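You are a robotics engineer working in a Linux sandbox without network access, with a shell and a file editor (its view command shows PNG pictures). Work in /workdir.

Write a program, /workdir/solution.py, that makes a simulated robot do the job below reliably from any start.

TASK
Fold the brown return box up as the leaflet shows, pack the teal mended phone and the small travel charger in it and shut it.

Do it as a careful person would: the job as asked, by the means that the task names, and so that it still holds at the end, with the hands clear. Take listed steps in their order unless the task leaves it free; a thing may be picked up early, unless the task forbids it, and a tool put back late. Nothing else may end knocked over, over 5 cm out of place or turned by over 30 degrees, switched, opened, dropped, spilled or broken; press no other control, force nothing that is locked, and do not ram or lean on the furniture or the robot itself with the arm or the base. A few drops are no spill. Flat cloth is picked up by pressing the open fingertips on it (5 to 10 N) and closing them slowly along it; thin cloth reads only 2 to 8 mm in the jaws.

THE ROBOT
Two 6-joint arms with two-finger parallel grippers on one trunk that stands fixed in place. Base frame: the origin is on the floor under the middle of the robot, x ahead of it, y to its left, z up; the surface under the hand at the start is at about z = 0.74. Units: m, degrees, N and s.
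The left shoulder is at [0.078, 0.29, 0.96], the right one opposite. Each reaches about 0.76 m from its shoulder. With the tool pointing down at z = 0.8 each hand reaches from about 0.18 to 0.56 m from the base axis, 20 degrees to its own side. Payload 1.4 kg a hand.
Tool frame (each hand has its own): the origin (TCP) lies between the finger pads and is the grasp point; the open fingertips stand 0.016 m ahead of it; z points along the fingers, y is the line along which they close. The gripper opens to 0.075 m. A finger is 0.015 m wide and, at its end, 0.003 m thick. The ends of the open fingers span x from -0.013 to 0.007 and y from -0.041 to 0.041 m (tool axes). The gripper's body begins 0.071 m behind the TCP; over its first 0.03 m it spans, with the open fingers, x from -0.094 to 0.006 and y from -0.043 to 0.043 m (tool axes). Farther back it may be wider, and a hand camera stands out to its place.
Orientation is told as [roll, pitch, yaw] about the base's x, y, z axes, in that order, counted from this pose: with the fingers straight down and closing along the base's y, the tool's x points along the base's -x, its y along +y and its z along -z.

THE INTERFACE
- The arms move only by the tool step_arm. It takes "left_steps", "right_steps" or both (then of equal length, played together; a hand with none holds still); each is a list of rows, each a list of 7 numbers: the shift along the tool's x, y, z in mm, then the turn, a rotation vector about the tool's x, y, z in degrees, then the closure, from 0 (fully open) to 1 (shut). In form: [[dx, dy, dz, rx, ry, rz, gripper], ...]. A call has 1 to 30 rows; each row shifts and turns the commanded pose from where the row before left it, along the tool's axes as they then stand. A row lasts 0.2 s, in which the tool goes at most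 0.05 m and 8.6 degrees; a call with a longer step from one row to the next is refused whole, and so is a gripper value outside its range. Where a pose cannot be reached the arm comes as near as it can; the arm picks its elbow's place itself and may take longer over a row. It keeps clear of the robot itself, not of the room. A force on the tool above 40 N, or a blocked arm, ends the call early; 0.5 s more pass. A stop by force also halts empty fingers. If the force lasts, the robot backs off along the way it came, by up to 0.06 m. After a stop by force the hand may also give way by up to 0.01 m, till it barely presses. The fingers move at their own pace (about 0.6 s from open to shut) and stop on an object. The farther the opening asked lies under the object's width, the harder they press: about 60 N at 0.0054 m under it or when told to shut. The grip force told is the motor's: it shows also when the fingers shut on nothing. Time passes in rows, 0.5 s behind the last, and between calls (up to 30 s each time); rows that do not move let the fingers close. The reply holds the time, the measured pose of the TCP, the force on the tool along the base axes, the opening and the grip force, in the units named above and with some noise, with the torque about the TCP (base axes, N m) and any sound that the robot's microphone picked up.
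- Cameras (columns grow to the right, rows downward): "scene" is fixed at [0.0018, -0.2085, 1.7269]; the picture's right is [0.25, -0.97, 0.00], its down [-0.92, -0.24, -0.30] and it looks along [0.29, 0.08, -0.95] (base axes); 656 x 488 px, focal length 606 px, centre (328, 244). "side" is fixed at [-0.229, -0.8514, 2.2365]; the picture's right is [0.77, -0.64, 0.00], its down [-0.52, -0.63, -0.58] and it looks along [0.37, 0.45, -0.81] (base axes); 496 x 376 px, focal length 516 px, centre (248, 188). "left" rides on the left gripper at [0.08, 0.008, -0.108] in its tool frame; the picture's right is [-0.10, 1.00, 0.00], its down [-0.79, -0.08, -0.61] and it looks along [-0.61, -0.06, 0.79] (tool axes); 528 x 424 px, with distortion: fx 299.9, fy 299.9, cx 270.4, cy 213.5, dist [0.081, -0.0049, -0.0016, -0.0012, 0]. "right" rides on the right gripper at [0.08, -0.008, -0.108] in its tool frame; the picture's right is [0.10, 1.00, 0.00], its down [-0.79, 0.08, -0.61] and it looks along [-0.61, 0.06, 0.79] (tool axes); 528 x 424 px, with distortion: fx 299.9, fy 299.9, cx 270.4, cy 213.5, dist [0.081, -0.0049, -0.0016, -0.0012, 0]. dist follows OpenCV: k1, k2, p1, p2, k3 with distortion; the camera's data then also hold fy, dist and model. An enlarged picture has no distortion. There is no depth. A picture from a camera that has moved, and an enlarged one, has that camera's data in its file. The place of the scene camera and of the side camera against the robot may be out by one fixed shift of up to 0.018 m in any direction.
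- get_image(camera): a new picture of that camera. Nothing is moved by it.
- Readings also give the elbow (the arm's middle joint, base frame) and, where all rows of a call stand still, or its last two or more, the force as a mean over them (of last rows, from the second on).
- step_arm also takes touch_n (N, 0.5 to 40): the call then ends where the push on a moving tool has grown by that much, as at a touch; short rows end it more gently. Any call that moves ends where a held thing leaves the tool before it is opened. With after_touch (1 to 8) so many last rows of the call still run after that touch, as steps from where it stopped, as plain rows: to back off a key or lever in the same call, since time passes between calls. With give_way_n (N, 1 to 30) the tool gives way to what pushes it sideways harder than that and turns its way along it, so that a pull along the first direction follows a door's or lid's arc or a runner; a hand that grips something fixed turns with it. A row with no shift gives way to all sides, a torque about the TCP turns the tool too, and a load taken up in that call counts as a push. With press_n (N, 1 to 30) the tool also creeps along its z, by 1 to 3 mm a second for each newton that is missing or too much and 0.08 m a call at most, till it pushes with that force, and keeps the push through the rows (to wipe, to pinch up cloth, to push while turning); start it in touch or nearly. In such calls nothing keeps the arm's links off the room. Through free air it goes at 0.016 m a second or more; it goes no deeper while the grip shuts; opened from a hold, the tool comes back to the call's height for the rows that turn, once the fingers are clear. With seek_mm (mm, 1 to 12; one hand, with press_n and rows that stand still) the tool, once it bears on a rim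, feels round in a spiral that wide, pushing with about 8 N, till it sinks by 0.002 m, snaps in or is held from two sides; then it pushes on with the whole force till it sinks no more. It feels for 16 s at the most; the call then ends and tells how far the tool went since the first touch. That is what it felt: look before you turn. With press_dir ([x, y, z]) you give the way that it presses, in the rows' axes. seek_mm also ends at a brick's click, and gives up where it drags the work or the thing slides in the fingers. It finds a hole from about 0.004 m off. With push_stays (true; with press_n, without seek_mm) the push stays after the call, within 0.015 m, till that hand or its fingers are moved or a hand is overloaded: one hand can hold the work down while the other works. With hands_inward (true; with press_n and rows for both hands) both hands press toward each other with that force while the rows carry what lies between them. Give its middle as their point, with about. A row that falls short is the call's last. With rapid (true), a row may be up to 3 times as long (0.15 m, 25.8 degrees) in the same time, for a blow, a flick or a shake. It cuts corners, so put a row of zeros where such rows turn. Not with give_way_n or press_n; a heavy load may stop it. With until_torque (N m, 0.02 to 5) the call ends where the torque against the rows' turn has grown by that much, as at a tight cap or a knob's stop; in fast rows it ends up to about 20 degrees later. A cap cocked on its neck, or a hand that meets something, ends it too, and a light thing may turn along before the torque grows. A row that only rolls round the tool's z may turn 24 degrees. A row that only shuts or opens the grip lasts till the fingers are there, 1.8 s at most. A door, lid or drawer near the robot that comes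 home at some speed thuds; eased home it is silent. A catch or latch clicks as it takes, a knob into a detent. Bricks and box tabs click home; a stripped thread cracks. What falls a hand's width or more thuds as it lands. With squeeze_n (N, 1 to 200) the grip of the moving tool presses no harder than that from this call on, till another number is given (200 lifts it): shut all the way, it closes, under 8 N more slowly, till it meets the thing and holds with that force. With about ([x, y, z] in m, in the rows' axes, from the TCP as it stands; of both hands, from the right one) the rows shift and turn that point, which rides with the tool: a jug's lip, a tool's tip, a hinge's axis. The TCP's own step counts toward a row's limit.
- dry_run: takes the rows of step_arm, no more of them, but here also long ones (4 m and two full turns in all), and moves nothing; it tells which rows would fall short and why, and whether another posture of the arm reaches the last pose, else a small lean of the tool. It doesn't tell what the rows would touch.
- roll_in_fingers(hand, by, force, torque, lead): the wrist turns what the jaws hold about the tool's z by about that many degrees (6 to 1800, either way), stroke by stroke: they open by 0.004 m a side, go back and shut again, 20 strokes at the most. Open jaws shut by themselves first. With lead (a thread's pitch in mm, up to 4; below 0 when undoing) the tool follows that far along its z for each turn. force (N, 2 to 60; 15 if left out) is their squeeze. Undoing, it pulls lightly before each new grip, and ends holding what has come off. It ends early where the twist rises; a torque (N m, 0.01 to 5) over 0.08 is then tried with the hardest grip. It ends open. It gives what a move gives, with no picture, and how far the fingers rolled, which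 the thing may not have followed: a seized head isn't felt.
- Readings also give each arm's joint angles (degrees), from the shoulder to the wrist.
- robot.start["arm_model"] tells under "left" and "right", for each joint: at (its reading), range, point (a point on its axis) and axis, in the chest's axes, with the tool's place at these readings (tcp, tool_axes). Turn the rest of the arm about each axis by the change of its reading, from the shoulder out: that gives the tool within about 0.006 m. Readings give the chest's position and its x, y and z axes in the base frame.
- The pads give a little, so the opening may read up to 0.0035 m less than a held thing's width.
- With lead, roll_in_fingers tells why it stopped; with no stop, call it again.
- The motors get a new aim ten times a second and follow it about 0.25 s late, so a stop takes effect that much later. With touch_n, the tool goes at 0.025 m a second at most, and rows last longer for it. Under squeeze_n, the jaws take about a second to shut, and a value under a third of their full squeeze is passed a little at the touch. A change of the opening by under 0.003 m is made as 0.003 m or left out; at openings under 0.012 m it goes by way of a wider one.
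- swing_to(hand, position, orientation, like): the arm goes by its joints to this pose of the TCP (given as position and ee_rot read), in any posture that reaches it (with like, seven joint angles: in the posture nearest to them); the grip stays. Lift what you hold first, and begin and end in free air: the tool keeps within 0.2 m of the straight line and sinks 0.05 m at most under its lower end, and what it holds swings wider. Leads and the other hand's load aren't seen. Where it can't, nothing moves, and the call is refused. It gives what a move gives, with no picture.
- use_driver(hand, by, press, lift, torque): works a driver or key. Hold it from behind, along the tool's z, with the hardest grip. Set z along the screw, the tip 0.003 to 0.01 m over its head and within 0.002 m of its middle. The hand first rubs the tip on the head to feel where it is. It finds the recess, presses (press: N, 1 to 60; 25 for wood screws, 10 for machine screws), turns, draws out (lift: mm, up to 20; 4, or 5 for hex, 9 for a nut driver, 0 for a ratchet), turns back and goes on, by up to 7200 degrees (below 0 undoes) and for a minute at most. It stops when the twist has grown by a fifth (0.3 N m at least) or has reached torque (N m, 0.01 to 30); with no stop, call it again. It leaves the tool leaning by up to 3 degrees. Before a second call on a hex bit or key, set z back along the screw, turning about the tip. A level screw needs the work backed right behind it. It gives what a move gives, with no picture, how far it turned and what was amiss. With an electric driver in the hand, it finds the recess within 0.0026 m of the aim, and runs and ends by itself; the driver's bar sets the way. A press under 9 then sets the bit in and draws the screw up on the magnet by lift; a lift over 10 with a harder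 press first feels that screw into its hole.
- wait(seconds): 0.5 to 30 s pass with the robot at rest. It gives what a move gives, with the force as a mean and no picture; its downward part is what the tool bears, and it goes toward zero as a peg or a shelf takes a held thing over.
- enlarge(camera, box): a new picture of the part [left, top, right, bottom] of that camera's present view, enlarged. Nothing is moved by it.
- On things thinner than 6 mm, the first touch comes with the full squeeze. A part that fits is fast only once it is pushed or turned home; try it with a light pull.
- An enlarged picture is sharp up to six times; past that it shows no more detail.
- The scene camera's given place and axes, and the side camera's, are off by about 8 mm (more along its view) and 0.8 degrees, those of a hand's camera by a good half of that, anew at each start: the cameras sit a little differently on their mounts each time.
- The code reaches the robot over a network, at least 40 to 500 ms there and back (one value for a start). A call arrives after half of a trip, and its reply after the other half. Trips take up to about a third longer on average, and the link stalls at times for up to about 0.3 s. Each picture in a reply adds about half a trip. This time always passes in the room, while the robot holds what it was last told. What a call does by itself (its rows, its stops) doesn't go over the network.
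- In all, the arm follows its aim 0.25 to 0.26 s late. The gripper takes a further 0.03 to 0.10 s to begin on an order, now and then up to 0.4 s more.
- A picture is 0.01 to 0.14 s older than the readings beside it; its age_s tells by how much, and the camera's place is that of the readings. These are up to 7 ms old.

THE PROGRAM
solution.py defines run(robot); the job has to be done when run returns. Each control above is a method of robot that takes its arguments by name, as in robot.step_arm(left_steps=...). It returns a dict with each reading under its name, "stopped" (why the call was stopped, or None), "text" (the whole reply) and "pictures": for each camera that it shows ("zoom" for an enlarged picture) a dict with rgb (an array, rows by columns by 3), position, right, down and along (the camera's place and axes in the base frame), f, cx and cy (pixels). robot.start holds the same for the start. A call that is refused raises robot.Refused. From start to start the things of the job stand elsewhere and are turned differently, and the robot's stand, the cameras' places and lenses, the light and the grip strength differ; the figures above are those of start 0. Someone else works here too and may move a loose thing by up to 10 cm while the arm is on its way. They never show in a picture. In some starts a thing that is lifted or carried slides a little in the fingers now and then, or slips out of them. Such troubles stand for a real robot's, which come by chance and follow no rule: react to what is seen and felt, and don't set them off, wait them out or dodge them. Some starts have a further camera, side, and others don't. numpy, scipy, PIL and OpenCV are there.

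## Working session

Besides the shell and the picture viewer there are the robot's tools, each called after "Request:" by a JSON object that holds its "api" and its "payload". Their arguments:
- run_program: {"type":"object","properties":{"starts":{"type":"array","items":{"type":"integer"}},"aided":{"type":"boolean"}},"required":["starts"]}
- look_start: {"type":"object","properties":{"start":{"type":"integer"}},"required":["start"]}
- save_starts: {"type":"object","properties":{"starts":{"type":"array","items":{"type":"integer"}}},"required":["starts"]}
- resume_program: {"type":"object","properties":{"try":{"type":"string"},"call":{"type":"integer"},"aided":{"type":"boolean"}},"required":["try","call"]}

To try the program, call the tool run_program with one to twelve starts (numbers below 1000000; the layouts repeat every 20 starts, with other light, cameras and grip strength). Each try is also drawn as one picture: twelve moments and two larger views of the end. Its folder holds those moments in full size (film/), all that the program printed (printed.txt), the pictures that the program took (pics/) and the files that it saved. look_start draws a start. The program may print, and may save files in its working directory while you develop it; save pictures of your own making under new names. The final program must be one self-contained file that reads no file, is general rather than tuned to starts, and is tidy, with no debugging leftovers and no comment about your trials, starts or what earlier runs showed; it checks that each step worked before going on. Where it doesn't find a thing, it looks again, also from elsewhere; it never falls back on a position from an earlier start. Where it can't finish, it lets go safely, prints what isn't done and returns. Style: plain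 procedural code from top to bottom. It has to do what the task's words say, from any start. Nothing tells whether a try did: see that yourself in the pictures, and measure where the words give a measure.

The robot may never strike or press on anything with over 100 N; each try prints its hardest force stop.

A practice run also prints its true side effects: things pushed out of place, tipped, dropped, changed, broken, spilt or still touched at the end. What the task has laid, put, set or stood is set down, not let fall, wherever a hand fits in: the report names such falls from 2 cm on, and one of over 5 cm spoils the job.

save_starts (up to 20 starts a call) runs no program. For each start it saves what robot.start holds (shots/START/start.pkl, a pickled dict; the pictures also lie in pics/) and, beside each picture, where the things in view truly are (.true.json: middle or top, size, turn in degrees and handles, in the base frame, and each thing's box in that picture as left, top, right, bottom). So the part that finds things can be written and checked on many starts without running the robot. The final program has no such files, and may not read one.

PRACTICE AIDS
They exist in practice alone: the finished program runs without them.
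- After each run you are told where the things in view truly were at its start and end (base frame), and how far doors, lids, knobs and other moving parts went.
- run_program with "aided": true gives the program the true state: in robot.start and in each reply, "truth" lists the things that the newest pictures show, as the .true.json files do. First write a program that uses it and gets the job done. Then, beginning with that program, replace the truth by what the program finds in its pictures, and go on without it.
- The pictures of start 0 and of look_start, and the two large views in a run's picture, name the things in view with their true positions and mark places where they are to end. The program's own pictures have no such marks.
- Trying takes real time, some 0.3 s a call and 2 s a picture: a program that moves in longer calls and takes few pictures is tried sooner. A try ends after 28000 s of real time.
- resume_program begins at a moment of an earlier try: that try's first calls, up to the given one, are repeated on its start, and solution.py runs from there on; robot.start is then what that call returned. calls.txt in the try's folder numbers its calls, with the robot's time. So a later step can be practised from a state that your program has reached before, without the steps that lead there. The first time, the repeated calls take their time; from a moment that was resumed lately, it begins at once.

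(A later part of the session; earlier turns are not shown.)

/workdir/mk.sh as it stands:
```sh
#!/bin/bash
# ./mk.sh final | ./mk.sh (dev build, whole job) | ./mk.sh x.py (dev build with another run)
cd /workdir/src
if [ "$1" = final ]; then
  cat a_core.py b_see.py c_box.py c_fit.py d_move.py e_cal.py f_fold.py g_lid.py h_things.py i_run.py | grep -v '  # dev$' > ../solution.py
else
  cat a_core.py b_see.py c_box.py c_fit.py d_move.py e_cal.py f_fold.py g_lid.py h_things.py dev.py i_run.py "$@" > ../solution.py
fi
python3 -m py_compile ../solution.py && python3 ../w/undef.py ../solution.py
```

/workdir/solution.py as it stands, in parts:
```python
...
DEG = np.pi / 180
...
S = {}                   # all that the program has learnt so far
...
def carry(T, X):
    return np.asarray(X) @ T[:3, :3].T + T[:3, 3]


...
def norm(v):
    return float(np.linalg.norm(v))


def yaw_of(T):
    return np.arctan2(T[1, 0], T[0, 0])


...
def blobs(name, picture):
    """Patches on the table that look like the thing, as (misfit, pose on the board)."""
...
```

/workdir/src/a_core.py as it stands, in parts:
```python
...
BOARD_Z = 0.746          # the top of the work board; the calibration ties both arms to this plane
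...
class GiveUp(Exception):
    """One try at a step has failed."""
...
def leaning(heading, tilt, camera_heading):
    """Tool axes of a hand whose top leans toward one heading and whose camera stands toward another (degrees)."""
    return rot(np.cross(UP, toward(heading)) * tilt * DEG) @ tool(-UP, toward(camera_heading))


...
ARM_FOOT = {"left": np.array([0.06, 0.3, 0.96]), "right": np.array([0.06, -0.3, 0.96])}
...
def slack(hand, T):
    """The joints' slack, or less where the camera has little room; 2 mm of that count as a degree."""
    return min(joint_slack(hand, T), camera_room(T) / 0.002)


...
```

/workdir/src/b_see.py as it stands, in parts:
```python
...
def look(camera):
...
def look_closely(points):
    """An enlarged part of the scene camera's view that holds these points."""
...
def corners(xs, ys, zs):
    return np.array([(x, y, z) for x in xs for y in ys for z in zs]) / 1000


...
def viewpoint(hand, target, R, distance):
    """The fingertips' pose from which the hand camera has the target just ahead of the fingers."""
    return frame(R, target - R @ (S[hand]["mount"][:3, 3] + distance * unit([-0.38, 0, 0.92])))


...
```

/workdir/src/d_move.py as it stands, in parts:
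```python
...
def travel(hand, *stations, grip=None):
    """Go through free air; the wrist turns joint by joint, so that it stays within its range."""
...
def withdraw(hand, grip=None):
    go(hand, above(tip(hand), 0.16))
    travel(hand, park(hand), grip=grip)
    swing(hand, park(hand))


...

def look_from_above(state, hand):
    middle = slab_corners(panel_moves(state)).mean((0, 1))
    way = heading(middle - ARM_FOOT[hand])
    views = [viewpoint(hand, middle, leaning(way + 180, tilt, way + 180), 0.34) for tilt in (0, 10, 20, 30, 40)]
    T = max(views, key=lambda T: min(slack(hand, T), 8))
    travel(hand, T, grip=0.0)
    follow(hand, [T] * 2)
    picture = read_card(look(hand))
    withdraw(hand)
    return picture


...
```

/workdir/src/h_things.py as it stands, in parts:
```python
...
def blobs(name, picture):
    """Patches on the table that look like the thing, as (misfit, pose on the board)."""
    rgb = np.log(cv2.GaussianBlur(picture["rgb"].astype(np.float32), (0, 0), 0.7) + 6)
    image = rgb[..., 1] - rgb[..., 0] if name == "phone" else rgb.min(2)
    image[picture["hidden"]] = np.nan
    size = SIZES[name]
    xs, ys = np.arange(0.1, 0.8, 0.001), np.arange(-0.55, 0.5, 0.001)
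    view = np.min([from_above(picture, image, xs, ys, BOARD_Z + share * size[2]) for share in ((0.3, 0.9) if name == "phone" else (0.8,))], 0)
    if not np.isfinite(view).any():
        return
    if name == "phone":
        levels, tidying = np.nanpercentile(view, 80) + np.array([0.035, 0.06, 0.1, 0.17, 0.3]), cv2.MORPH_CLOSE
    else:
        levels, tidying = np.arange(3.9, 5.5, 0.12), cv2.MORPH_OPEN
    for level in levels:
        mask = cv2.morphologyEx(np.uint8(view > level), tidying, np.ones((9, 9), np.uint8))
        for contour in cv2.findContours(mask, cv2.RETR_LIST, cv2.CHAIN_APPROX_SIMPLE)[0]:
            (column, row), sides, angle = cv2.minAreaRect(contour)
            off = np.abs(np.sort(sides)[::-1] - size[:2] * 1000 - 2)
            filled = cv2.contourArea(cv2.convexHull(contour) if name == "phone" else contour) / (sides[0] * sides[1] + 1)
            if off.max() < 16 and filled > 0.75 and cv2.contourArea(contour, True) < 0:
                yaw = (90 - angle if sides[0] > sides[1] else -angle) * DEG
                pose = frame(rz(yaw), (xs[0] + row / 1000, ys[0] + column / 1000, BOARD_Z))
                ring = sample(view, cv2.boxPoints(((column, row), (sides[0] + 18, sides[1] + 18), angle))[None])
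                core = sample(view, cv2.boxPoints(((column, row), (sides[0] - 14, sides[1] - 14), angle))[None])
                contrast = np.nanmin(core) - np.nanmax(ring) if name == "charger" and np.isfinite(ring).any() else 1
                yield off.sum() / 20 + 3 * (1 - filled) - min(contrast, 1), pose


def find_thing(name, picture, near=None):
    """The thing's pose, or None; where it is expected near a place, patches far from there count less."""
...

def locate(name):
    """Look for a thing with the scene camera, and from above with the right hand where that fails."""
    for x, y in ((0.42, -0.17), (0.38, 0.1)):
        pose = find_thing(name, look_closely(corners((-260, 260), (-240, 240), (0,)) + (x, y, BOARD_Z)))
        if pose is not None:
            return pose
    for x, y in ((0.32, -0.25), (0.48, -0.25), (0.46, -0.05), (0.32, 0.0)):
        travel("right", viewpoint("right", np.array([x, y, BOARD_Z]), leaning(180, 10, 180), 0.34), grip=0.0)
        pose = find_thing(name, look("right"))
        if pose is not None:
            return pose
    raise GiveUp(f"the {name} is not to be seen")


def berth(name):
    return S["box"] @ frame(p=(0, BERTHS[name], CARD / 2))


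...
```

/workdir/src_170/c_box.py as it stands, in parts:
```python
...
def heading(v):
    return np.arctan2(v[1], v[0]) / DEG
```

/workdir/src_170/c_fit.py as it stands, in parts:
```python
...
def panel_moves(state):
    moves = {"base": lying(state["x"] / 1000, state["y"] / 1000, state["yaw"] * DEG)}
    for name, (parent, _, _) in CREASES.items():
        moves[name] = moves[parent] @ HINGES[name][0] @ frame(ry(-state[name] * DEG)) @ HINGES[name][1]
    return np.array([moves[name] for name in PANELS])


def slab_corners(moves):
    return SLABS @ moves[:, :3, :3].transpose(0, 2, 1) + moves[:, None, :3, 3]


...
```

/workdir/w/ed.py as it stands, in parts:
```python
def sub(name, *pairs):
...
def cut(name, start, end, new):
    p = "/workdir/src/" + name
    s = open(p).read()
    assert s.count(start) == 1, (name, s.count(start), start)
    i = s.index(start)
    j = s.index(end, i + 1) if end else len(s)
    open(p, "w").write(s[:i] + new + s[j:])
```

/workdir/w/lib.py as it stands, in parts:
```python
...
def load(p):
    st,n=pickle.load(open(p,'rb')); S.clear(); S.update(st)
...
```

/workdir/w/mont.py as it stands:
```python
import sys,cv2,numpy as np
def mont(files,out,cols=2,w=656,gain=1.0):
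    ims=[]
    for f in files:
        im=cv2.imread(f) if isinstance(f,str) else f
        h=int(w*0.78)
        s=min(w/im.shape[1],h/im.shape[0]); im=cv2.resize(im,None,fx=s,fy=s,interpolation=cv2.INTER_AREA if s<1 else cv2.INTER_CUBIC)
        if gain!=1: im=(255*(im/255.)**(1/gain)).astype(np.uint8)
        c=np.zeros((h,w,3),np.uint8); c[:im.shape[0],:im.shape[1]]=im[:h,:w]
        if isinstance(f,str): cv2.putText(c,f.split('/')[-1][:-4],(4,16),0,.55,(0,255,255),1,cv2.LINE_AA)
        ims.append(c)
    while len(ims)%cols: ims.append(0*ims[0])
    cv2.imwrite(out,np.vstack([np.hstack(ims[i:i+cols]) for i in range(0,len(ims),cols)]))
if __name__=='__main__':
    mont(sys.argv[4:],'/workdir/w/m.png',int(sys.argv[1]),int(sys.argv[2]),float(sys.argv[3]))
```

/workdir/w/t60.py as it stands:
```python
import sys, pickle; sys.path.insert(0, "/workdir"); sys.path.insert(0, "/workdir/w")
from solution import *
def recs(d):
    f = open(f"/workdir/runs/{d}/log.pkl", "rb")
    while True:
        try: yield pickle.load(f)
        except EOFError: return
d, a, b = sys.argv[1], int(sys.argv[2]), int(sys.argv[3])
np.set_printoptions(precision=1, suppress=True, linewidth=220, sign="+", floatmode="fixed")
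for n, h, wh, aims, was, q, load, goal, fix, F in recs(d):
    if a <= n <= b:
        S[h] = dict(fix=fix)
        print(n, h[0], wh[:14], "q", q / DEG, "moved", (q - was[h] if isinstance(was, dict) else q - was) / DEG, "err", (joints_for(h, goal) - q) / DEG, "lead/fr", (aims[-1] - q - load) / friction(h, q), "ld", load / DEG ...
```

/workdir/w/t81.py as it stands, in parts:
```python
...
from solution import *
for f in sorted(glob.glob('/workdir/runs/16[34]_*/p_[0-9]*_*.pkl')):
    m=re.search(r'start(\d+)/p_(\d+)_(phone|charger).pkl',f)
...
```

```bash
cd /workdir && ls runs/171_start53/pics | grep png | awk -F_ '$1>735 && $1<830' | tr '\n' ' '; ls runs/171_start53/p_7[5-9]* runs/171_start53/p_07[5-9]*; cd runs/171_start53/pics; python3 /workdir/w/mont.py 3 560 0.7 $(ls | grep png | awk -F_ '$1>815 && $1<838') ; ls | grep png | awk -F_ '$1>815 && $1<838'
```

```text
750_zoom.png 774_zoom.png 775_zoom.png 781_right.png 788_right.png 793_right.png 795_right.png 816_zoom.png 817_zoom.png 819_right.png 821_right.png 823_right.png 825_right.png runs/171_start53/p_0779_0_thephone.pkl
runs/171_start53/p_0779_0_thephone.png
runs/171_start53/p_0798_0_thephone.pkl
runs/171_start53/p_0798_0_thephone.png
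816_zoom.png
817_zoom.png
819_right.png
821_right.png
823_right.png
825_right.png
835_zoom.png
836_zoom.png
837_zoom.pngls: cannot access 'runs/171_start53/p_7[5-9]*': No such file or directory
```

View /workdir/w/m.png

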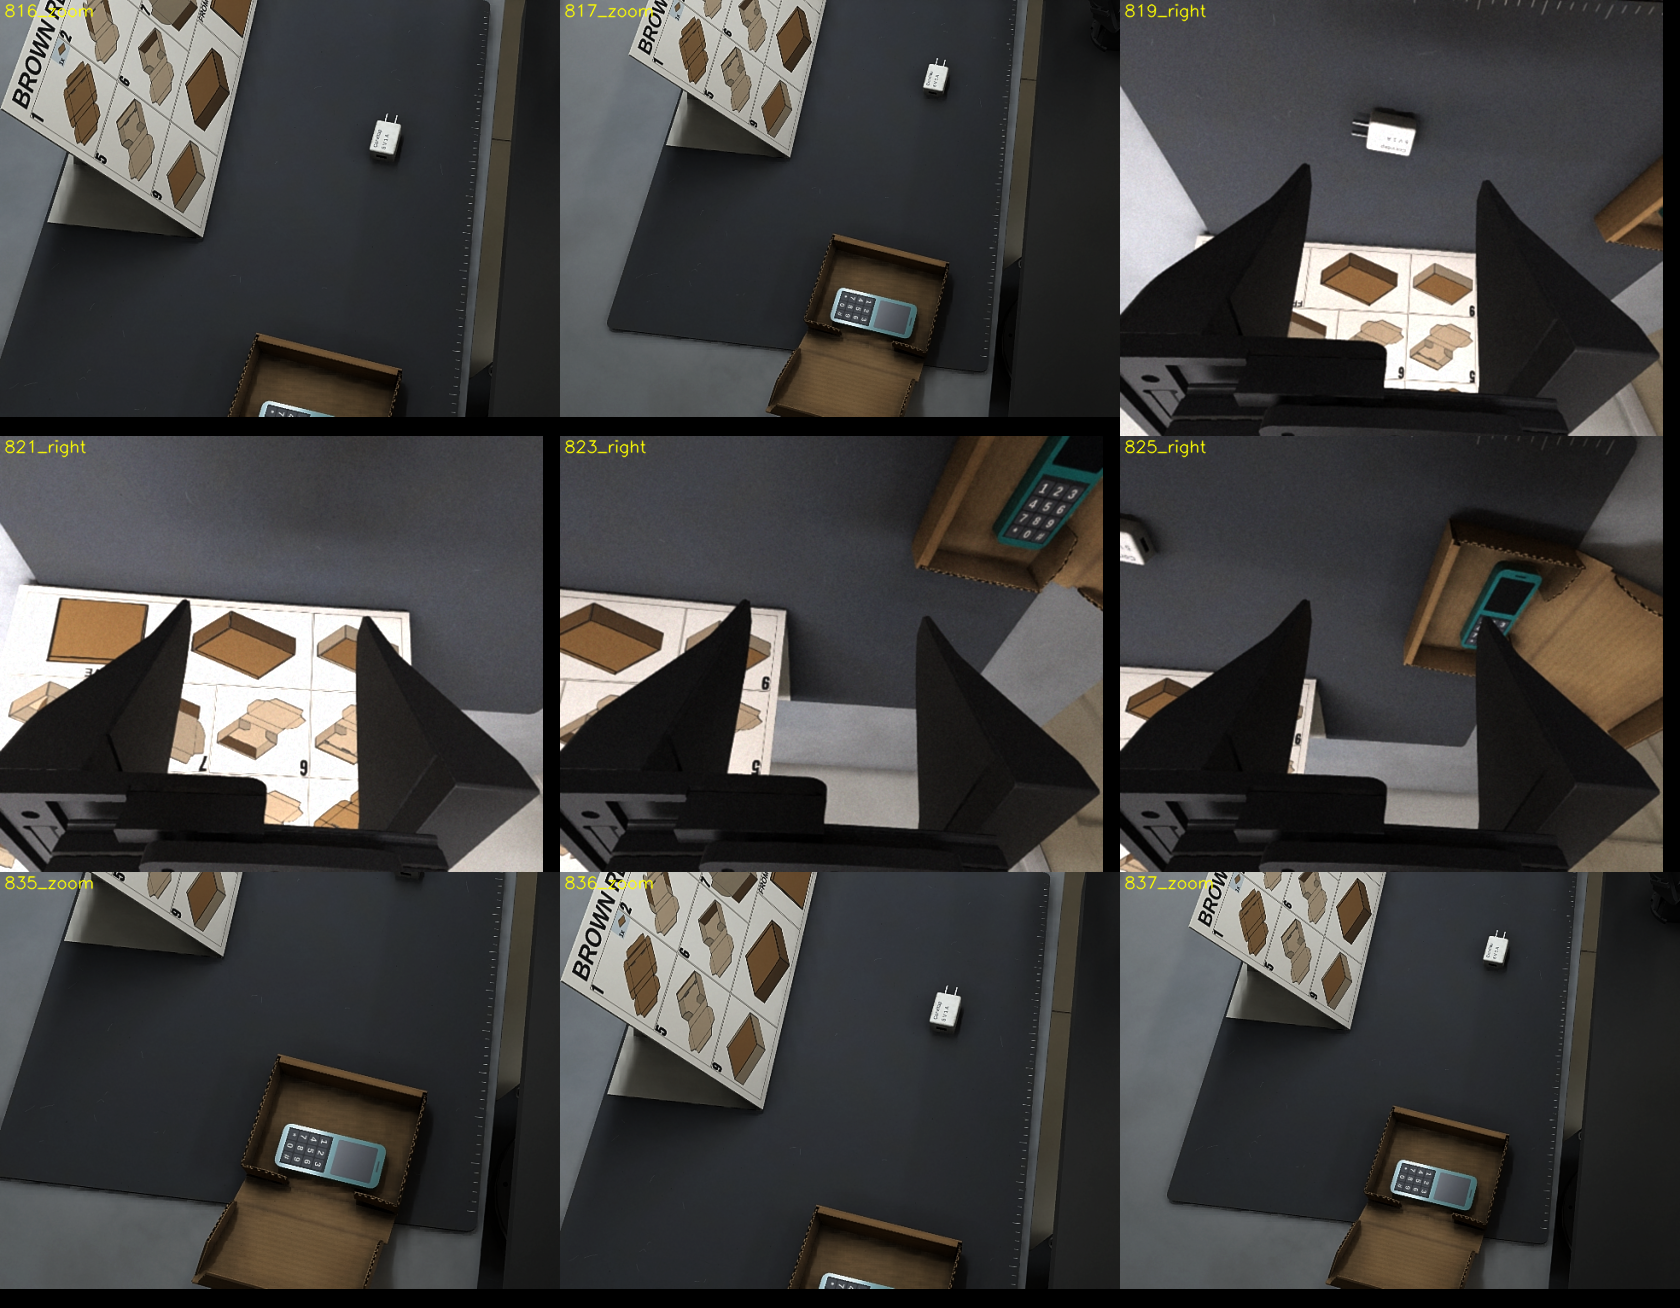

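```bash
cd /workdir && cat > w/t82.py <<'EOF'
import sys,pickle,glob,re
sys.path.insert(0,'/workdir')
from solution import *
for f in sorted(glob.glob('/workdir/runs/1[67][134]_*/p_0[0-9]*_0_*.pkl')):
    m=re.search(r'(\d+)_start(\d+)/p_(\d+)_0_(?:the)?(phone|charger).pkl',f)
    if not m: continue
    p,t,s=pickle.load(open(f,'rb')); S.update(s)
    for name in ("phone","charger")[:1+(m[4]=="charger")]:
        T=[v for k,v in t.items() if name in k]
        if not T: continue
        c=carry(S['gauge'],T[0]['centre'])
        if norm(c[:2]-S['box'][:2,3])>0.08: continue
        found=sorted(blobs(name,p),key=lambda x:x[0])
        good=[x for x in found if norm(x[1][:2,3]-c[:2])<0.02]
        bad=[x for x in found if norm(x[1][:2,3]-c[:2])>=0.02]
        print(m[1],m[2],m[3],name,'good',(round(good[0][0],2),(good[0][1][:2,3]-c[:2])*1000, round((yaw_of(good[0][1])/DEG-T[0]['yaw']-yaw_of(S['gauge'])/DEG+90)%180-90)) if good else None,'bad',(round(bad[0][0],2),bad[0][1][:2,3]*1000) if bad and bad[0][0]<0.6 else None)
EOF
python3 w/t82.py
```

```text
164 42 0848 phone good (np.float64(-0.87), array([ 2. , -0.7]), 1) bad None
164 42 0864 phone good (np.float64(-0.85), array([ 2. , -0.9]), 1) bad None
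164 42 0880 phone good (np.float64(-0.86), array([ 1.9, -0.9]), 1) bad None
164 42 0896 phone good (np.float64(-0.86), array([ 1.9, -0.9]), 1) bad None
164 43 0917 phone good (np.float64(-0.88), array([0.8, 0.9]), 0) bad None
164 43 0953 phone good (np.float64(-0.88), array([1. , 0.5]), 0) bad None
164 43 0953 charger good (np.float64(-0.56), array([-8.2,  1.5]), 0) bad (np.float64(-0.13), array([323. , 131.7]))
164 45 0883 phone good (np.float64(-0.88), array([0.3, 0.8]), -1) bad None
164 45 0917 phone good (np.float64(-0.89), array([-0. ,  1.8]), -1) bad None
164 45 0917 charger good (np.float64(-0.68), array([6.9, 0.1]), 1) bad (np.float64(-0.16), array([336.1, 156.5]))
164 47 0861 phone good (np.float64(-0.89), array([-1.4,  0.2]), 0) bad None
164 47 0897 phone good (np.float64(-0.9), array([-1. ,  0.2]), 0) bad None
164 47 0897 charger good (np.float64(-0.68), array([-8.8,  0.6]), -1) bad (np.float64(0.03), array([366. ,  16.5]))
164 50 0890 phone good (np.float64(-0.86), array([-1.2, -0.4]), 0) bad None
164 50 0926 phone good (np.float64(-0.84), array([-1. , -0.7]), 0) bad None
164 50 0926 charger good (np.float64(-0.31), array([-9.2, -0.6]), 0) bad None
164 51 0847 phone good (np.float64(-0.87), array([-1. ,  0.6]), 0) bad None
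164 51 0882 phone good (np.float64(-0.85), array([-0.8, -0.2]), 0) bad None
164 51 0882 charger good (np.float64(-0.49), array([-8.2,  1.7]), 0) bad (np.float64(0.1), array([337.5, 139.5]))
164 52 0813 phone good (np.float64(-0.83), array([0.2, 0.2]), 0) bad None
164 52 0846 phone good (np.float64(-0.79), array([ 0.4, -0.6]), 0) bad None
164 52 0846 charger good (np.float64(-0.37), array([ 8. , -1.8]), 0) bad None
164 57 0854 phone good (np.float64(-0.91), array([0.3, 1.9]), 0) bad None
164 57 0890 phone good (np.float64(-0.92), array([-0.4,  1.6]), 0) bad None
164 57 0890 charger good (np.float64(-0.66), array([7.2, 0.5]), 0) bad (np.float64(-0.13), array([374.7, 133.3]))
164 59 0854 phone good (np.float64(-0.88), array([0.4, 1.6]), -1) bad None
164 59 0912 phone good (np.float64(-0.89), array([0.7, 1.4]), 0) bad None
164 59 0934 phone good (np.float64(-0.9), array([0.7, 1.4]), 0) bad None
164 59 0955 phone good (np.float64(-0.9), array([0.6, 1.4]), 0) bad None
164 59 0975 phone good (np.float64(-0.9), array([0.7, 1.4]), 0) bad None
171 42 0838 phone good (np.float64(-0.86), array([ 2., -1.]), 1) bad None
171 42 0875 phone good (np.float64(-0.87), array([ 1.5, -0.1]), 0) bad None
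171 42 0875 charger good (np.float64(-0.57), array([ 9.1, -0.5]), 0) bad (np.float64(-0.21), array([379.6, 151.2]))
171 52 0758 phone good (np.float64(-0.82), array([ 0.5, -0.1]), 0) bad None
171 52 0808 phone good (np.float64(-0.79), array([-0.1,  0.2]), 0) bad None
171 52 0808 charger good (np.float64(-0.34), array([ 7.2, -1.9]), 1) bad None
171 53 0779 phone good None bad None
171 53 0798 phone good None bad None
171 53 0817 phone good None bad None
171 53 0836 phone good None bad None
171 53 0855 phone good None bad None
171 54 0781 phone good (np.float64(-0.91), array([ 0.1, -0.7]), 1) bad None
171 54 0820 phone good (np.float64(-0.9), array([-0., -1.]), 1) bad None
171 54 0820 charger good (np.float64(-0.56), array([-9.3, -0.8]), 1) bad (np.float64(-0.19), array([385.3, 126.6]))
171 55 0778 phone good (np.float64(-0.91), array([-1.5,  2. ]), -1) bad None
171 55 0818 phone good (np.float64(-0.91), array([-1.5,  2. ]), -1) bad None
171 55 0818 charger good (np.float64(-0.69), array([6.3, 0.7]), 0) bad (np.float64(-0.19), array([327.6, 137.9]))
171 56 0813 phone good (np.float64(-0.91), array([-0.5,  0.2]), 0) bad None
171 56 0849 phone good (np.float64(-0.88), array([-0.7, -0. ]), 0) bad None
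171 56 0849 charger good (np.float64(-0.5), array([ 8.2, -1.6]), 0) bad (np.float64(-0.11), array([320.1,  93.6]))
171 57 0781 phone good (np.float64(-0.9), array([0.5, 1.2]), 0) bad None
171 57 0822 phone good (np.float64(-0.9), array([0.5, 1.5]), 0) bad None
171 57 0822 charger good (np.float64(-0.66), array([7.8, 0.9]), 0) bad (np.float64(-0.04), array([377.4, 130.4]))
171 58 0802 phone good (np.float64(-0.89), array([-1.3,  1.3]), -1) bad None
171 58 0840 phone good (np.float64(-0.9), array([-1.4,  1.7]), 0) bad None
171 58 0840 charger good (np.float64(-0.7), array([-9.4,  1.4]), 0) bad (np.float64(-0.34), array([329.6, 122. ]))
171 59 0789 phone good (np.float64(-0.92), array([0.7, 1.9]), 0) bad None
171 59 0826 phone good (np.float64(-0.9), array([0.6, 1.6]), 0) bad None
171 59 0826 charger good (np.float64(-0.28), array([7.6, 0.1]), 0) bad (np.float64(0.38), array([356.5, 133. ]))
171 60 0815 phone good (np.float64(-0.85), array([ 1.6, -0.4]), 0) bad None
171 60 0892 phone good (np.float64(-0.85), array([ 1.7, -0.4]), 0) bad None
171 60 0892 charger good (np.float64(-0.64), array([-7.7,  0.8]), 1) bad (np.float64(-0.01), array([321.9, 140.2]))
171 61 0764 phone good (np.float64(-0.81), array([ 1.2, -1.3]), 0) bad None
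171 61 0806 phone good (np.float64(-0.81), array([ 1.3, -1.4]), -1) bad None
171 61 0806 charger good (np.float64(-0.62), array([ 8.9, -2.4]), 0) bad (np.float64(0.15), array([336.1, 139.2]))
171 64 0760 phone good (np.float64(-0.88), array([1.8, 0.3]), -1) bad None
171 64 0805 phone good (np.float64(-0.84), array([1.2, 0.3]), 0) bad None
171 64 0805 charger good (np.float64(-0.69), array([ 8.1, -0.9]), -1) bad (np.float64(-0.07), array([379.5, 131.5]))
```

```bash
cd /workdir && cat > w/e1.py <<'EOF'
from ed import *
sub("h_things.py", ("np.array([0.035, 0.06, 0.1, 0.17, 0.3])", "np.array([-0.2, -0.12, -0.05, 0.035, 0.06, 0.1, 0.17, 0.3])"))
cut("h_things.py", "def locate(name):", "def berth(name):", '''def locate(name):
    """Look for a thing with the scene camera, and from above with the right hand where that fails."""
    for x, y in ((0.42, -0.17), (0.38, 0.1)):
        pose = find_thing(name, look_closely(corners((-260, 260), (-240, 240), (0,)) + (x, y, BOARD_Z)))
        if pose is not None:
            return pose
    for x, y in [S["box"][:2, 3]] * bool(S["caught"]) + [(0.32, -0.25), (0.48, -0.25), (0.46, -0.05), (0.32, 0.0)]:
        travel("right", overlooking("right", np.array([x, y, BOARD_Z])), grip=0.0)
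        pose = find_thing(name, look("right"))
        if pose is not None:
            withdraw("right")
            return pose
    raise GiveUp(f"the {name} is not to be seen")


''')
cut("d_move.py", "def look_from_above(state, hand):", "    travel(hand, T, grip=0.0)", '''def overlooking(hand, point):
    """A pose from which the hand camera looks down on this point."""
    way = heading(point - ARM_FOOT[hand])
    views = [viewpoint(hand, point, leaning(way + 180, tilt, way + 180), 0.34) for tilt in (0, 10, 20, 30, 40)]
    return max(views, key=lambda T: min(slack(hand, T), 8))


def look_from_above(state, hand):
    T = overlooking(hand, slab_corners(panel_moves(state)).mean((0, 1)))
''')
EOF
PYTHONPATH=w python3 w/e1.py && ./mk.sh && python3 w/t82.py | grep phone | sed 's/np.float64//g; s/array//g'; sed -i 's/runs\/16\[34\]_/runs\/1[67][134]_/' w/t81.py; python3 w/t81.py
```

```text
twice: set() lines 2515 longest 239
164 42 0848 phone good ((-0.87), ([ 2. , -0.7]), 1) bad None
164 42 0864 phone good ((-0.85), ([ 2. , -0.9]), 1) bad None
164 42 0880 phone good ((-0.86), ([ 1.9, -0.9]), 1) bad None
164 42 0896 phone good ((-0.86), ([ 1.9, -0.9]), 1) bad None
164 43 0917 phone good ((-0.88), ([0.8, 0.9]), 0) bad None
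164 43 0953 phone good ((-0.88), ([1. , 0.5]), 0) bad None
164 45 0883 phone good ((-0.88), ([0.3, 0.6]), -1) bad None
164 45 0917 phone good ((-0.89), ([-0. ,  1.8]), -1) bad None
164 47 0861 phone good ((-0.89), ([-1.4,  0.2]), 0) bad None
164 47 0897 phone good ((-0.9), ([-1. ,  0.2]), 0) bad None
164 50 0890 phone good ((-0.89), ([-1.1, -0.5]), 0) bad None
164 50 0926 phone good ((-0.84), ([-1. , -0.7]), 0) bad None
164 51 0847 phone good ((-0.87), ([-1. ,  0.6]), 0) bad None
164 51 0882 phone good ((-0.85), ([-0.8, -0.2]), 0) bad None
164 52 0813 phone good ((-0.89), ([-0.4,  0.2]), 0) bad None
164 52 0846 phone good ((-0.79), ([ 0.4, -0.6]), 0) bad None
164 57 0854 phone good ((-0.91), ([0.3, 1.9]), 0) bad None
164 57 0890 phone good ((-0.92), ([-0.4,  1.6]), 0) bad None
164 59 0854 phone good ((-0.88), ([0.4, 1.6]), -1) bad None
164 59 0912 phone good ((-0.89), ([0.7, 1.4]), 0) bad None
164 59 0934 phone good ((-0.9), ([0.7, 1.4]), 0) bad None
164 59 0955 phone good ((-0.9), ([0.7, 1.4]), 0) bad None
164 59 0975 phone good ((-0.9), ([0.7, 1.4]), 0) bad None
171 42 0838 phone good ((-0.86), ([ 2., -1.]), 1) bad None
171 42 0875 phone good ((-0.87), ([ 1.5, -0.1]), 0) bad None
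171 52 0758 phone good ((-0.91), ([ 0.1, -0.1]), 0) bad None
171 52 0808 phone good ((-0.79), ([-0.1,  0.2]), 0) bad None
171 53 0779 phone good ((-0.91), ([0.2, 0.8]), 0) bad None
171 53 0798 phone good ((-0.88), ([0.1, 0.9]), 0) bad None
171 53 0817 phone good ((-0.9), ([0.2, 0.9]), 0) bad None
171 53 0836 phone good ((-0.89), ([0.2, 0.8]), 0) bad None
171 53 0855 phone good ((-0.89), ([0.2, 0.8]), 0) bad None
171 54 0781 phone good ((-0.91), ([ 0.1, -0.7]), 1) bad None
171 54 0820 phone good ((-0.9), ([-0., -1.]), 1) bad None
171 55 0778 phone good ((-0.91), ([-1.5,  2. ]), -1) bad None
171 55 0818 phone good ((-0.91), ([-1.5,  2. ]), -1) bad None
171 56 0813 phone good ((-0.91), ([-0.5,  0.2]), 0) bad None
171 56 0849 phone good ((-0.88), ([-0.7, -0. ]), 0) bad None
171 57 0781 phone good ((-0.9), ([0.5, 1.2]), 0) bad None
171 57 0822 phone good ((-0.9), ([0.5, 1.5]), 0) bad None
171 58 0802 phone good ((-0.89), ([-1.3,  1.3]), -1) bad None
171 58 0840 phone good ((-0.9), ([-1.4,  1.7]), 0) bad None
171 59 0789 phone good ((-0.92), ([0.7, 1.9]), 0) bad None
171 59 0826 phone good ((-0.9), ([0.6, 1.6]), 0) bad None
171 60 0815 phone good ((-0.85), ([ 1.5, -0.5]), 0) bad None
171 60 0892 phone good ((-0.85), ([ 1.7, -0.4]), 0) bad None
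171 61 0764 phone good ((-0.93), ([ 1.3, -1.3]), 0) bad None
171 61 0806 phone good ((-0.81), ([ 1.3, -1.4]), -1) bad None
171 64 0760 phone good ((-0.88), ([1.8, 0.3]), -1) bad None
171 64 0805 phone good ((-0.84), ([1.2, 0.3]), 0) bad None
22 44 charger good (np.float64(-0.39), array([7.8, 1.8])) bad (np.float64(0.14), array([ 494.8, -131.2]), 123) [ 718. -146.  879.]
22 47 charger good (np.float64(-0.17), array([7.3, 2. ])) bad (np.float64(0.25), array([ 495.2, -131.7]), 123) [ 718. -146.  879.]
42 44 charger good (np.float64(-0.33), array([8.1, 1.8])) bad (np.float64(0.09), array([ 495.6, -131.8]), 124) [ 718. -145.  879.]
42 47 charger good (np.float64(-0.14), array([8.1, 2.3])) bad (np.float64(0.2), array([ 496.5, -131.2]), 124) [ 718. -145.  879.]
42 855 charger good (np.float64(-0.14), array([10.5,  3. ])) bad (np.float64(-0.35), array([ 609.5, -246. ]), 293) []
42 871 charger good (np.float64(-0.2), array([10.8,  3.7])) bad (np.float64(-0.45), array([ 609.5, -250. ]), 294) []
42 887 charger good (np.float64(-0.1), array([10.1,  3. ])) bad (np.float64(-0.32), array([ 609., -248.]), 293) []
45 835 phone good None bad None [ 698. -133.  879.]
45 853 phone good None bad None [ 698. -133.  879.]
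47 813 phone good None bad None [ 785. -175.  879.]
47 830 phone good None bad None [ 785. -175.  879.]
47 873 charger good (np.float64(0.64), array([-12.9, -11.4])) bad None []
50 47 charger good (np.float64(-0.32), array([ -4.2, -10.1])) bad (np.float64(0.24), array([461.8, -59. ]), 118) [ 633. -132.  879.]
51 854 charger good (np.float64(-0.62), array([ 1.4, -8.9])) bad (np.float64(0.28), array([337. , 138.5]), 245) []
53 809 phone good None bad None []
53 828 phone good None bad None []
53 831 phone good None bad None []
59 925 charger good (np.float64(0.64), array([-8.5, -5.9])) bad (np.float64(-0.02), array([647.5, -43.5]), 213) []
59 946 charger good (np.float64(0.52), array([-7.6, -6.2])) bad (np.float64(0.18), array([648.5, -42.5]), 214) []
59 966 charger good (np.float64(0.56), array([-5.6, -3.7])) bad (np.float64(-0.07), array([654.5, -43.5]), 220) []
42 45 charger good (np.float64(-0.35), array([10. ,  2.2])) bad (np.float64(0.08), array([ 496.2, -131.7]), 125) [ 718. -145.  879.]
42 65 charger good (np.float64(0.22), array([7.8, 2.1])) bad None [ 718. -145.  879.]
42 845 charger good (np.float64(-0.09), array([13.6,  2.7])) bad (np.float64(0.0), array([ 610. , -265.5]), 305) []
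42 850 charger good (np.float64(0.34), array([10.9,  2.2])) bad (np.float64(-0.08), array([ 602.5, -252.5]), 293) []
52 780 charger good (np.float64(-0.31), array([ 5.7, -1. ])) bad (np.float64(0.23), array([ 553.5, -267.5]), 243) [ 668. -144.  879.]
58 809 charger good (np.float64(-0.22), array([-9.4,  2.4])) bad (np.float64(-0.62), array([777.5, -51. ]), 369) [ 719. -296.  879.]
60 825 charger good (np.float64(0.43), array([-7.8,  1.9])) bad None []
60 832 charger good (np.float64(0.47), array([-8.9,  2.6])) bad (np.float64(0.93), array([380., -88.]), 159) []
```

```bash
cd /workdir && ls runs/171_start61/p_04* runs/171_start59/*block* runs/171_start60/*block*; cat w/t52.py; python3 w/mont.py 3 560 0.7 runs/171_start61/p_0403_0*.png runs/171_start61/p_0454_0*.png runs/171_start61/p_0461_0*.png runs/171_start61/p_0461_1*.png runs/171_start59/*block*.png runs/171_start60/*block*.png
```

```text
runs/171_start59/p_271_blocked.pkl
runs/171_start59/p_271_blocked.png
runs/171_start60/p_302_blocked.pkl
runs/171_start60/p_302_blocked.png
runs/171_start61/p_0403_0_thebox.pkl
runs/171_start61/p_0403_0_thebox.png
runs/171_start61/p_0404_0_thebox.pkl
runs/171_start61/p_0404_0_thebox.png
runs/171_start61/p_0411_0_thebox.pkl
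runs/171_start61/p_0411_0_thebox.png
runs/171_start61/p_0411_1_thebox.pkl
runs/171_start61/p_0411_1_thebox.png
runs/171_start61/p_0453_0_backwall.pkl
runs/171_start61/p_0453_0_backwall.png
runs/171_start61/p_0454_0_backwall.pkl
runs/171_start61/p_0454_0_backwall.png
runs/171_start61/p_0461_0_backwall.pkl
runs/171_start61/p_0461_0_backwall.png
runs/171_start61/p_0461_1_backwall.pkl
runs/171_start61/p_0461_1_backwall.png
exec(open('/workdir/w/t32.py').read().split("if __name__")[0])
ims=[]
for f in sys.argv[1:]:
    p,t,s=pickle.load(open(f'/workdir/runs/{f}.pkl','rb')); S.update(s); read_card(p); st=s['state']
    print(f,np.array(outline_match(p,st)))
    ims+=[draw(p,st),draw(p,st,np.repeat(np.uint8(np.clip(p['flutes'],0,1)*100+(p['card']+1)*70)[...,None],3,2))]
mont(ims,'/workdir/w/m.png',4,450,1.0)
```

View /workdir/w/m.png

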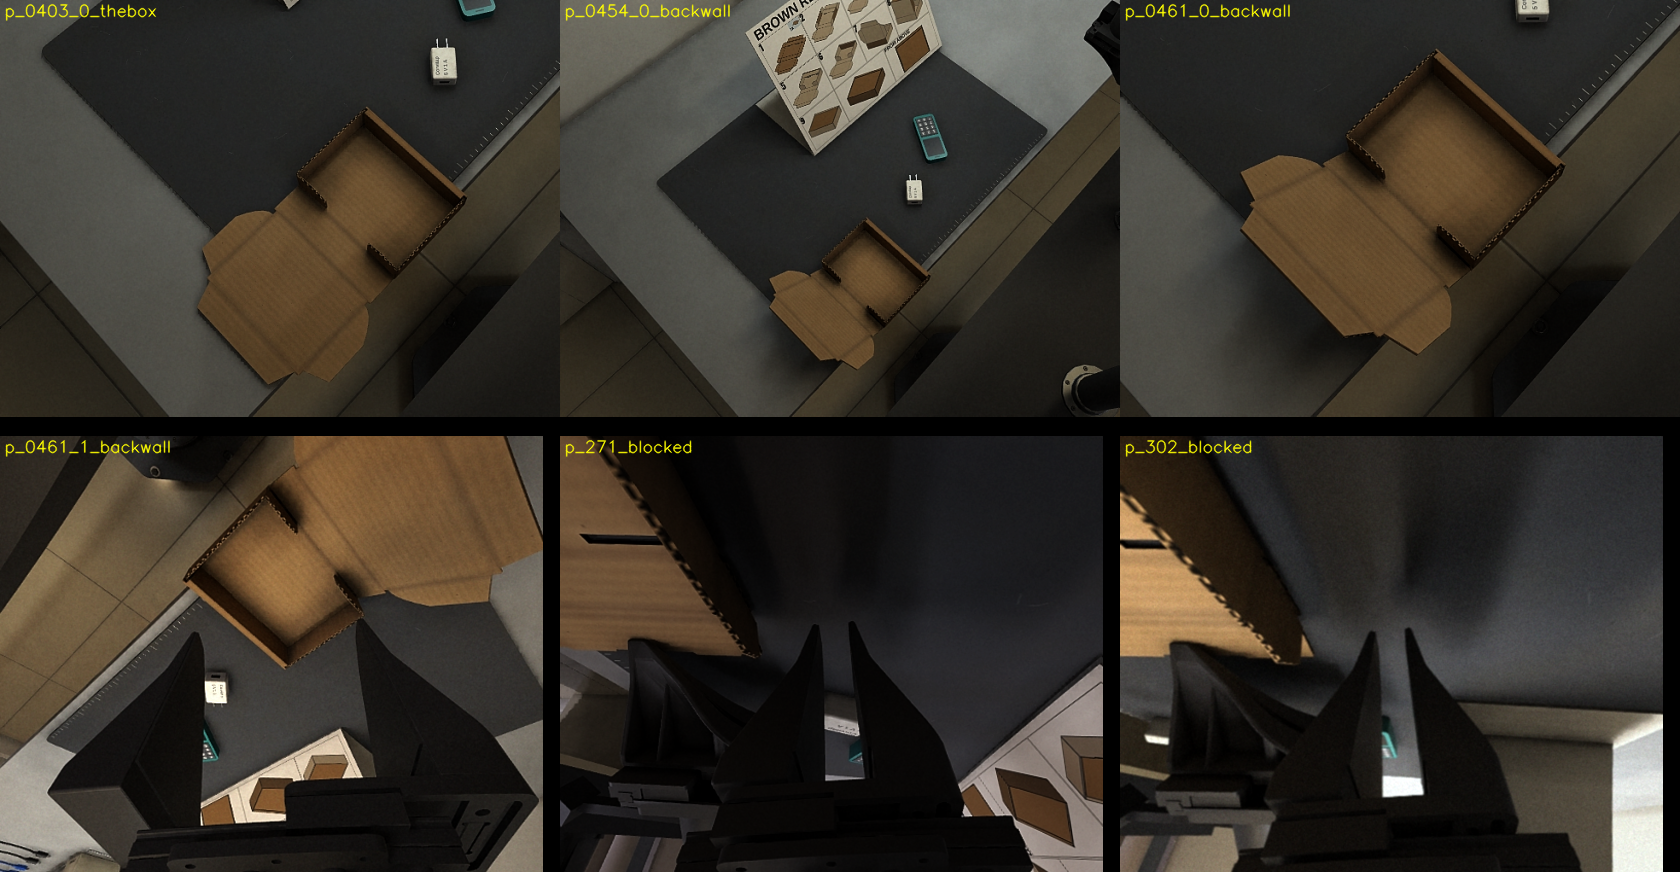

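```bash
cd /workdir && python3 w/t60.py 171_start59 266 271; python3 w/t60.py 171_start60 297 302;  python3 w/t60.py 171_start60 330 336; python3 w/t52.py 171_start61/p_0453_0_backwall 171_start61/p_0718_0_thebox 171_start61/p_0403_0_thebox 171_start61/p_0876_0_thelid
```

```text
266 l fold_ear:1563/ q [ -41.4   +2.8 +136.3  +16.2   +9.2  +51.2] moved [-0.2 -2.8 -1.7 +3.8 +0.0 -0.0] err [+0.0 +0.4 -0.1 +0.5 -0.0 -0.1] lead/fr [-0.1 -0.6 -1.2 +1.7 +0.1 +0.4] ld [+0.0 +0.0 +0.0 +0.0 +0.0 +0.0]
267 l fold_ear:1563/ q [-22.9 +72.1 +23.3 +80.5 +21.9 +68.0] moved [ +18.5  +69.3 -113.0  +64.3  +12.7  +16.7] err [-0.4 -1.1 +1.3 +3.5 +0.2 -0.0] lead/fr [+0.4 +0.4 +0.7 +7.4 +1.4 +1.1] ld [+0.0 +0.0 +0.0 +0.0 +0.0 +0.0]
268 l fold_ear:1563/ q [-23.6 +73.0 +36.4 +71.2 +22.3 +68.1] moved [ -0.7  +0.9 +13.1  -9.3  +0.5  +0.1] err [+0.3 -1.3 +1.6 -0.7 -0.3 -0.2] lead/fr [-0.6 +0.2 +3.1 -2.4 +0.7 +0.2] ld [+0.0 +0.0 +0.0 +0.0 +0.0 +0.0]
269 l fold_ear:1563/ q [-23.3 +72.4 +38.1 +70.1 +22.2 +68.1] moved [+0.3 -0.6 +1.7 -1.1 -0.1 +0.0] err [-0.0 -0.7 -0.2 +0.3 -0.2 -0.2] lead/fr [+0.2 -1.2 +3.0 -1.7 -0.9 +0.1] ld [+0.0 +0.0 +0.0 +0.0 +0.0 +0.0]
270 l fold_ear:1563/ q [-23.3 +71.9 +35.0 +71.4 +22.0 +68.1] moved [-0.0 -0.6 -3.1 +1.3 -0.2 +0.0] err [+0.0 -0.2 +2.9 -1.0 +0.1 -0.2] lead/fr [+0.2 -1.3 +3.2 -1.1 -0.9 -0.0] ld [+0.0 +0.0 +0.0 +0.0 +0.0 +0.0]
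297 l fold_ear:1563/ q [ -48.0   +9.3 +128.2  +17.8   +9.6  +42.6] moved [-0.0 -2.6 -1.3 +3.2 +0.1 +0.0] err [-0.1 +0.2 -0.5 +1.1 -0.1 -0.1] lead/fr [-0.2 -0.9 -1.7 +2.5 +0.0 +0.5] ld [+0.0 +0.0 +0.0 +0.0 +0.0 +0.0]
298 l fold_ear:1563/ q [-26.5 +71.8 +23.2 +78.6 +23.9 +62.5] moved [ +21.5  +62.5 -105.0  +60.8  +14.3  +19.9] err [-0.2 -0.7 +0.4 +3.0 +0.3 +0.0] lead/fr [+0.9 +0.6 -0.5 +6.3 +1.5 +1.2] ld [+0.0 +0.0 +0.0 +0.0 +0.0 +0.0]
299 l fold_ear:1563/ q [-27.0 +72.3 +38.7 +69.4 +24.3 +62.7] moved [ -0.5  +0.4 +15.5  -9.1  +0.4  +0.1] err [+0.2 -2.0 +0.4 -2.5 -0.0 -0.2] lead/fr [-0.9 -0.2 +1.6 -5.8 +1.0 +0.4] ld [+0.0 +0.0 +0.0 +0.0 +0.0 +0.0]
300 l fold_ear:1563/ q [-26.8 +71.5 +39.8 +67.4 +24.2 +62.6] moved [+0.2 -0.8 +1.1 -2.0 -0.0 -0.1] err [+0.0 -1.2 -0.7 -0.5 -0.0 -0.1] lead/fr [+0.3 -1.5 +0.7 -6.8 +0.6 +0.4] ld [+0.0 +0.0 +0.0 +0.0 +0.0 +0.0]
301 l fold_ear:1563/ q [-26.7 +70.2 +37.9 +64.0 +24.2 +62.6] moved [+0.1 -1.3 -1.8 -3.4 -0.1 +0.0] err [-0.1 +0.1 +1.1 +2.9 +0.0 -0.1] lead/fr [+0.7 -1.5 +0.8 -1.1 +0.4 +0.1] ld [+0.0 +0.0 +0.0 +0.0 +0.0 +0.0]
330 l fold_ear:1563/ q [-26.9 +72.8 +21.5 +75.1 +24.3 +62.6] moved [-64.8 +76.5 -86.5  +2.4 +23.4 +23.2] err [+0.5 -2.0 +3.1 +6.0 -0.1 -0.1] lead/fr [ -0.1  -0.2  +2.9 +11.0  +0.9  +1.1] ld [+0.0 +0.0 +0.0 +0.0 +0.0 +0.0]
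331 l fold_ear:1563/ q [-26.5 +71.8 +39.7 +65.8 +24.3 +62.5] moved [ +0.4  -0.9 +18.2  -9.3  -0.1  -0.1] err [+0.0 -1.7 -0.3 +1.1 -0.0 -0.0] lead/fr [+1.7 -0.1 +0.7 +1.0 -0.1 -0.2] ld [+0.0 +0.0 +0.0 +0.0 +0.0 +0.0]
332 l fold_ear:1563/ q [-26.3 +70.8 +39.3 +66.6 +24.3 +62.5] moved [+0.2 -1.0 -0.4 +0.8 -0.0 +0.0] err [-0.2 -0.7 +0.1 +0.3 -0.0 -0.1] lead/fr [+1.5 -1.2 -0.5 +1.5 -0.0 -0.1] ld [+0.0 +0.0 +0.0 +0.0 +0.0 +0.0]
333 l fold_ear:1563/ q [-26.3 +70.7 +38.7 +67.6 +24.2 +62.5] moved [-0.0 -0.1 -0.5 +1.0 -0.0 -0.0] err [-0.2 -0.6 +0.7 -0.7 +0.0 -0.0] lead/fr [+0.9 -1.6 +0.5 +0.2 +0.0 -0.0] ld [+0.0 +0.0 +0.0 +0.0 +0.0 +0.0]
334 l track:357/fold q [-28.6 +62.8 +53.4 +59.2 +24.2 +60.4] moved [ -2.2  -7.8 +14.6  -8.4  +0.0  -2.1] err [ +5.6 -14.1 +25.8 -11.1  -0.9  +5.9] lead/fr [-1.6 -1.0 +0.9 +0.8 +0.7 -1.3] ld [+0.1 -0.0 -0.1 -0.6 -0.5 +0.1]
335 l track:357/fold q [-29.0 +61.2 +57.0 +58.4 +24.4 +59.4] moved [-0.5 -1.6 +3.7 -0.8 +0.1 -0.9] err [ +6.0 -12.5 +22.1 -10.3  -1.0  +6.9] lead/fr [-2.2 -0.9 +0.6 +4.5 +1.3 -1.3] ld [+0.1 -0.0 -0.1 -0.6 -0.5 +0.1]
336 l track:357/fold q [-29.1 +60.2 +58.8 +57.5 +24.1 +59.4] moved [-0.0 -1.0 +1.7 -0.9 -0.2 -0.0] err [ +6.1 -11.5 +20.4  -9.3  -0.8  +6.9] lead/fr [-1.9 -1.3 +1.5 +3.4 +0.4 -1.0] ld [+0.1 -0.0 -0.1 -0.6 -0.5 +0.1]
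171_start61/p_0453_0_backwall [0.8 1. ]
171_start61/p_0718_0_thebox [0.9 1. ]
171_start61/p_0403_0_thebox [0.9 1. ]
171_start61/p_0876_0_thelid [0.9 1. ]
```

View /workdir/w/m.png

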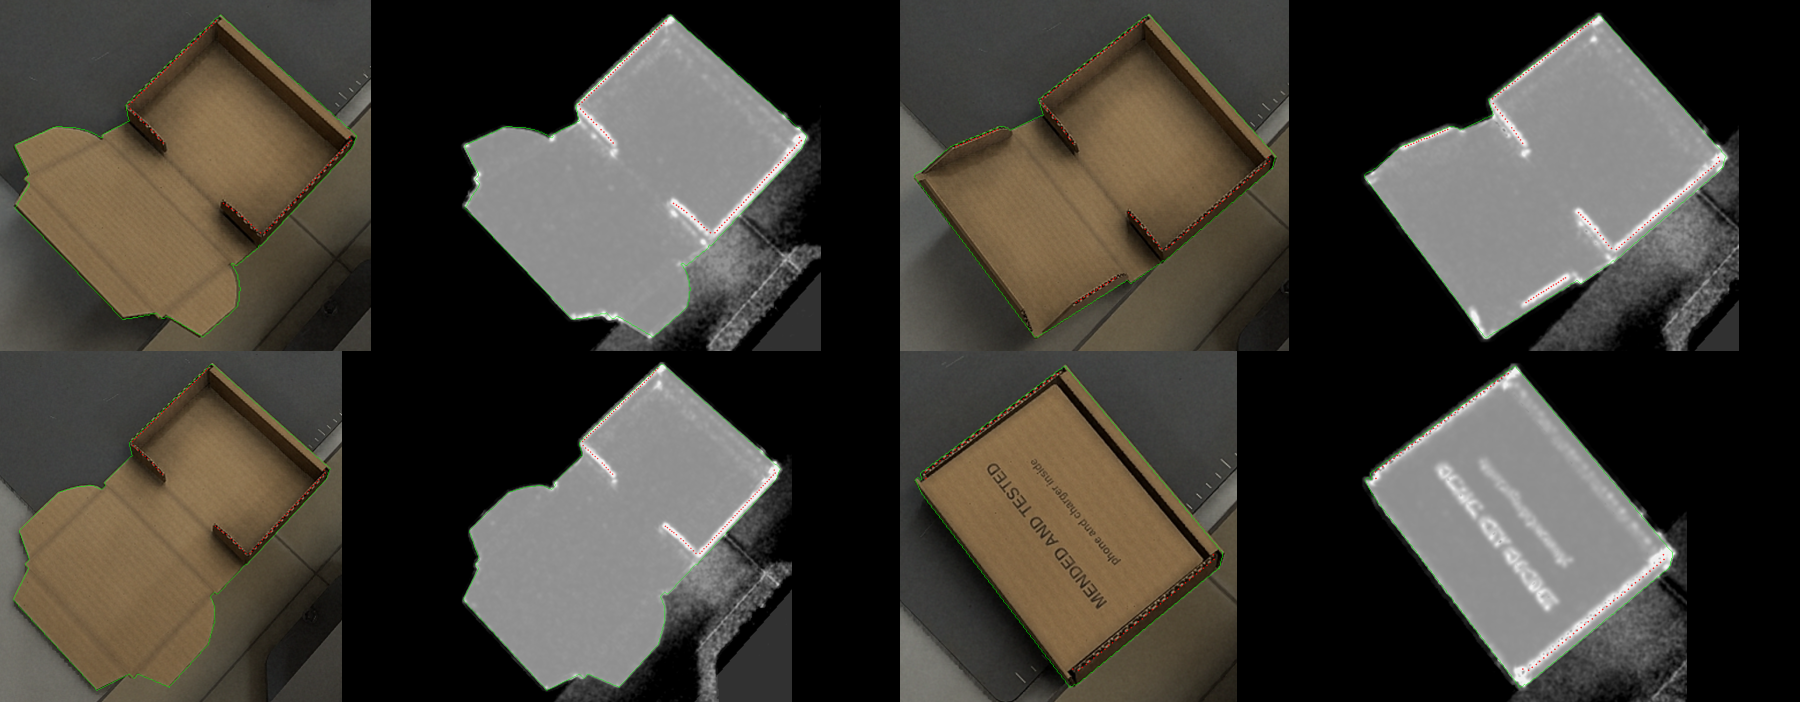

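```bash
cd /workdir && grep -ho "STOP.*" runs/1[4-7]*/printed.txt | sed 's/:[0-9]*\//\//; s/row [0-9]*//' | cut -c1-90 | sort | uniq -c | sort -rn; grep -h "left the tool" -r runs/171_start58/calls.txt | head -3; grep -ho "Could not.*" runs/16[34]*/printed.txt runs/171*/printed.txt | sort | uniq -c | sort -rn
```

```text
      5 STOP pin/raise_out  (right hand): the arm was blocked; the commanded pos
      4 STOP turn_by_f/fold_pane  (right hand): the arm was blocked; the commanded pose
      4 STOP track/lead_lid  (left hand): the held thing left the tool; the comman
      4 STOP press_tab/lock_fron  (left hand): the held thing left the tool; the comman
      3 STOP withdraw/finish_fr  (right hand): the held thing left the tool; the comm
      3 STOP track/shut_lid  (left hand): the held thing left the tool; the comman
      3 STOP fold_ear/fold_ears  (left hand): the force on the tool passed its limit a
      2 STOP track/shut_lid  (left hand): the force on the tool passed its limit a
      2 STOP slide_box/until  (left hand): the held thing left the tool; the comma
      2 STOP pry/raise_inn  (right hand): the arm was blocked (hand on something
      2 STOP press_on_/press_tab  (left hand): the held thing left the tool; the comman
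      1 STOP withdraw/finish_fr  (right hand): the force on the tool passed its limit 
      1 STOP set_grip/slide_box  (left hand): the force on the tool passed its limit a
      1 STOP run/<module>  (left hand): the held thing left the tool; the comman
      1 STOP press_on_/press_tab  (left hand): the force on the tool passed its limit a
      1 STOP ease_off/shut_lid  (left hand): the held thing left the tool; the comman
      1 STOP ease_off/press_on_  (left hand): the held thing left the tool; the comman
      1 STOP ease_off/clear_han  (left hand): the held thing left the tool; the comman
      1 STOP crease_fl/flap  (right hand): the arm was blocked (hand on something
      6 Could not charger this time: the right hand cannot reach its work
      5 Could not pack the phone this time: the phone is not to be seen
      3 Could not phone this time: the phone is not where it was
      2 Could not phone this time: the phone is not in the fingers
      2 Could not fold in the ears this time: something is in the way of the left hand
```

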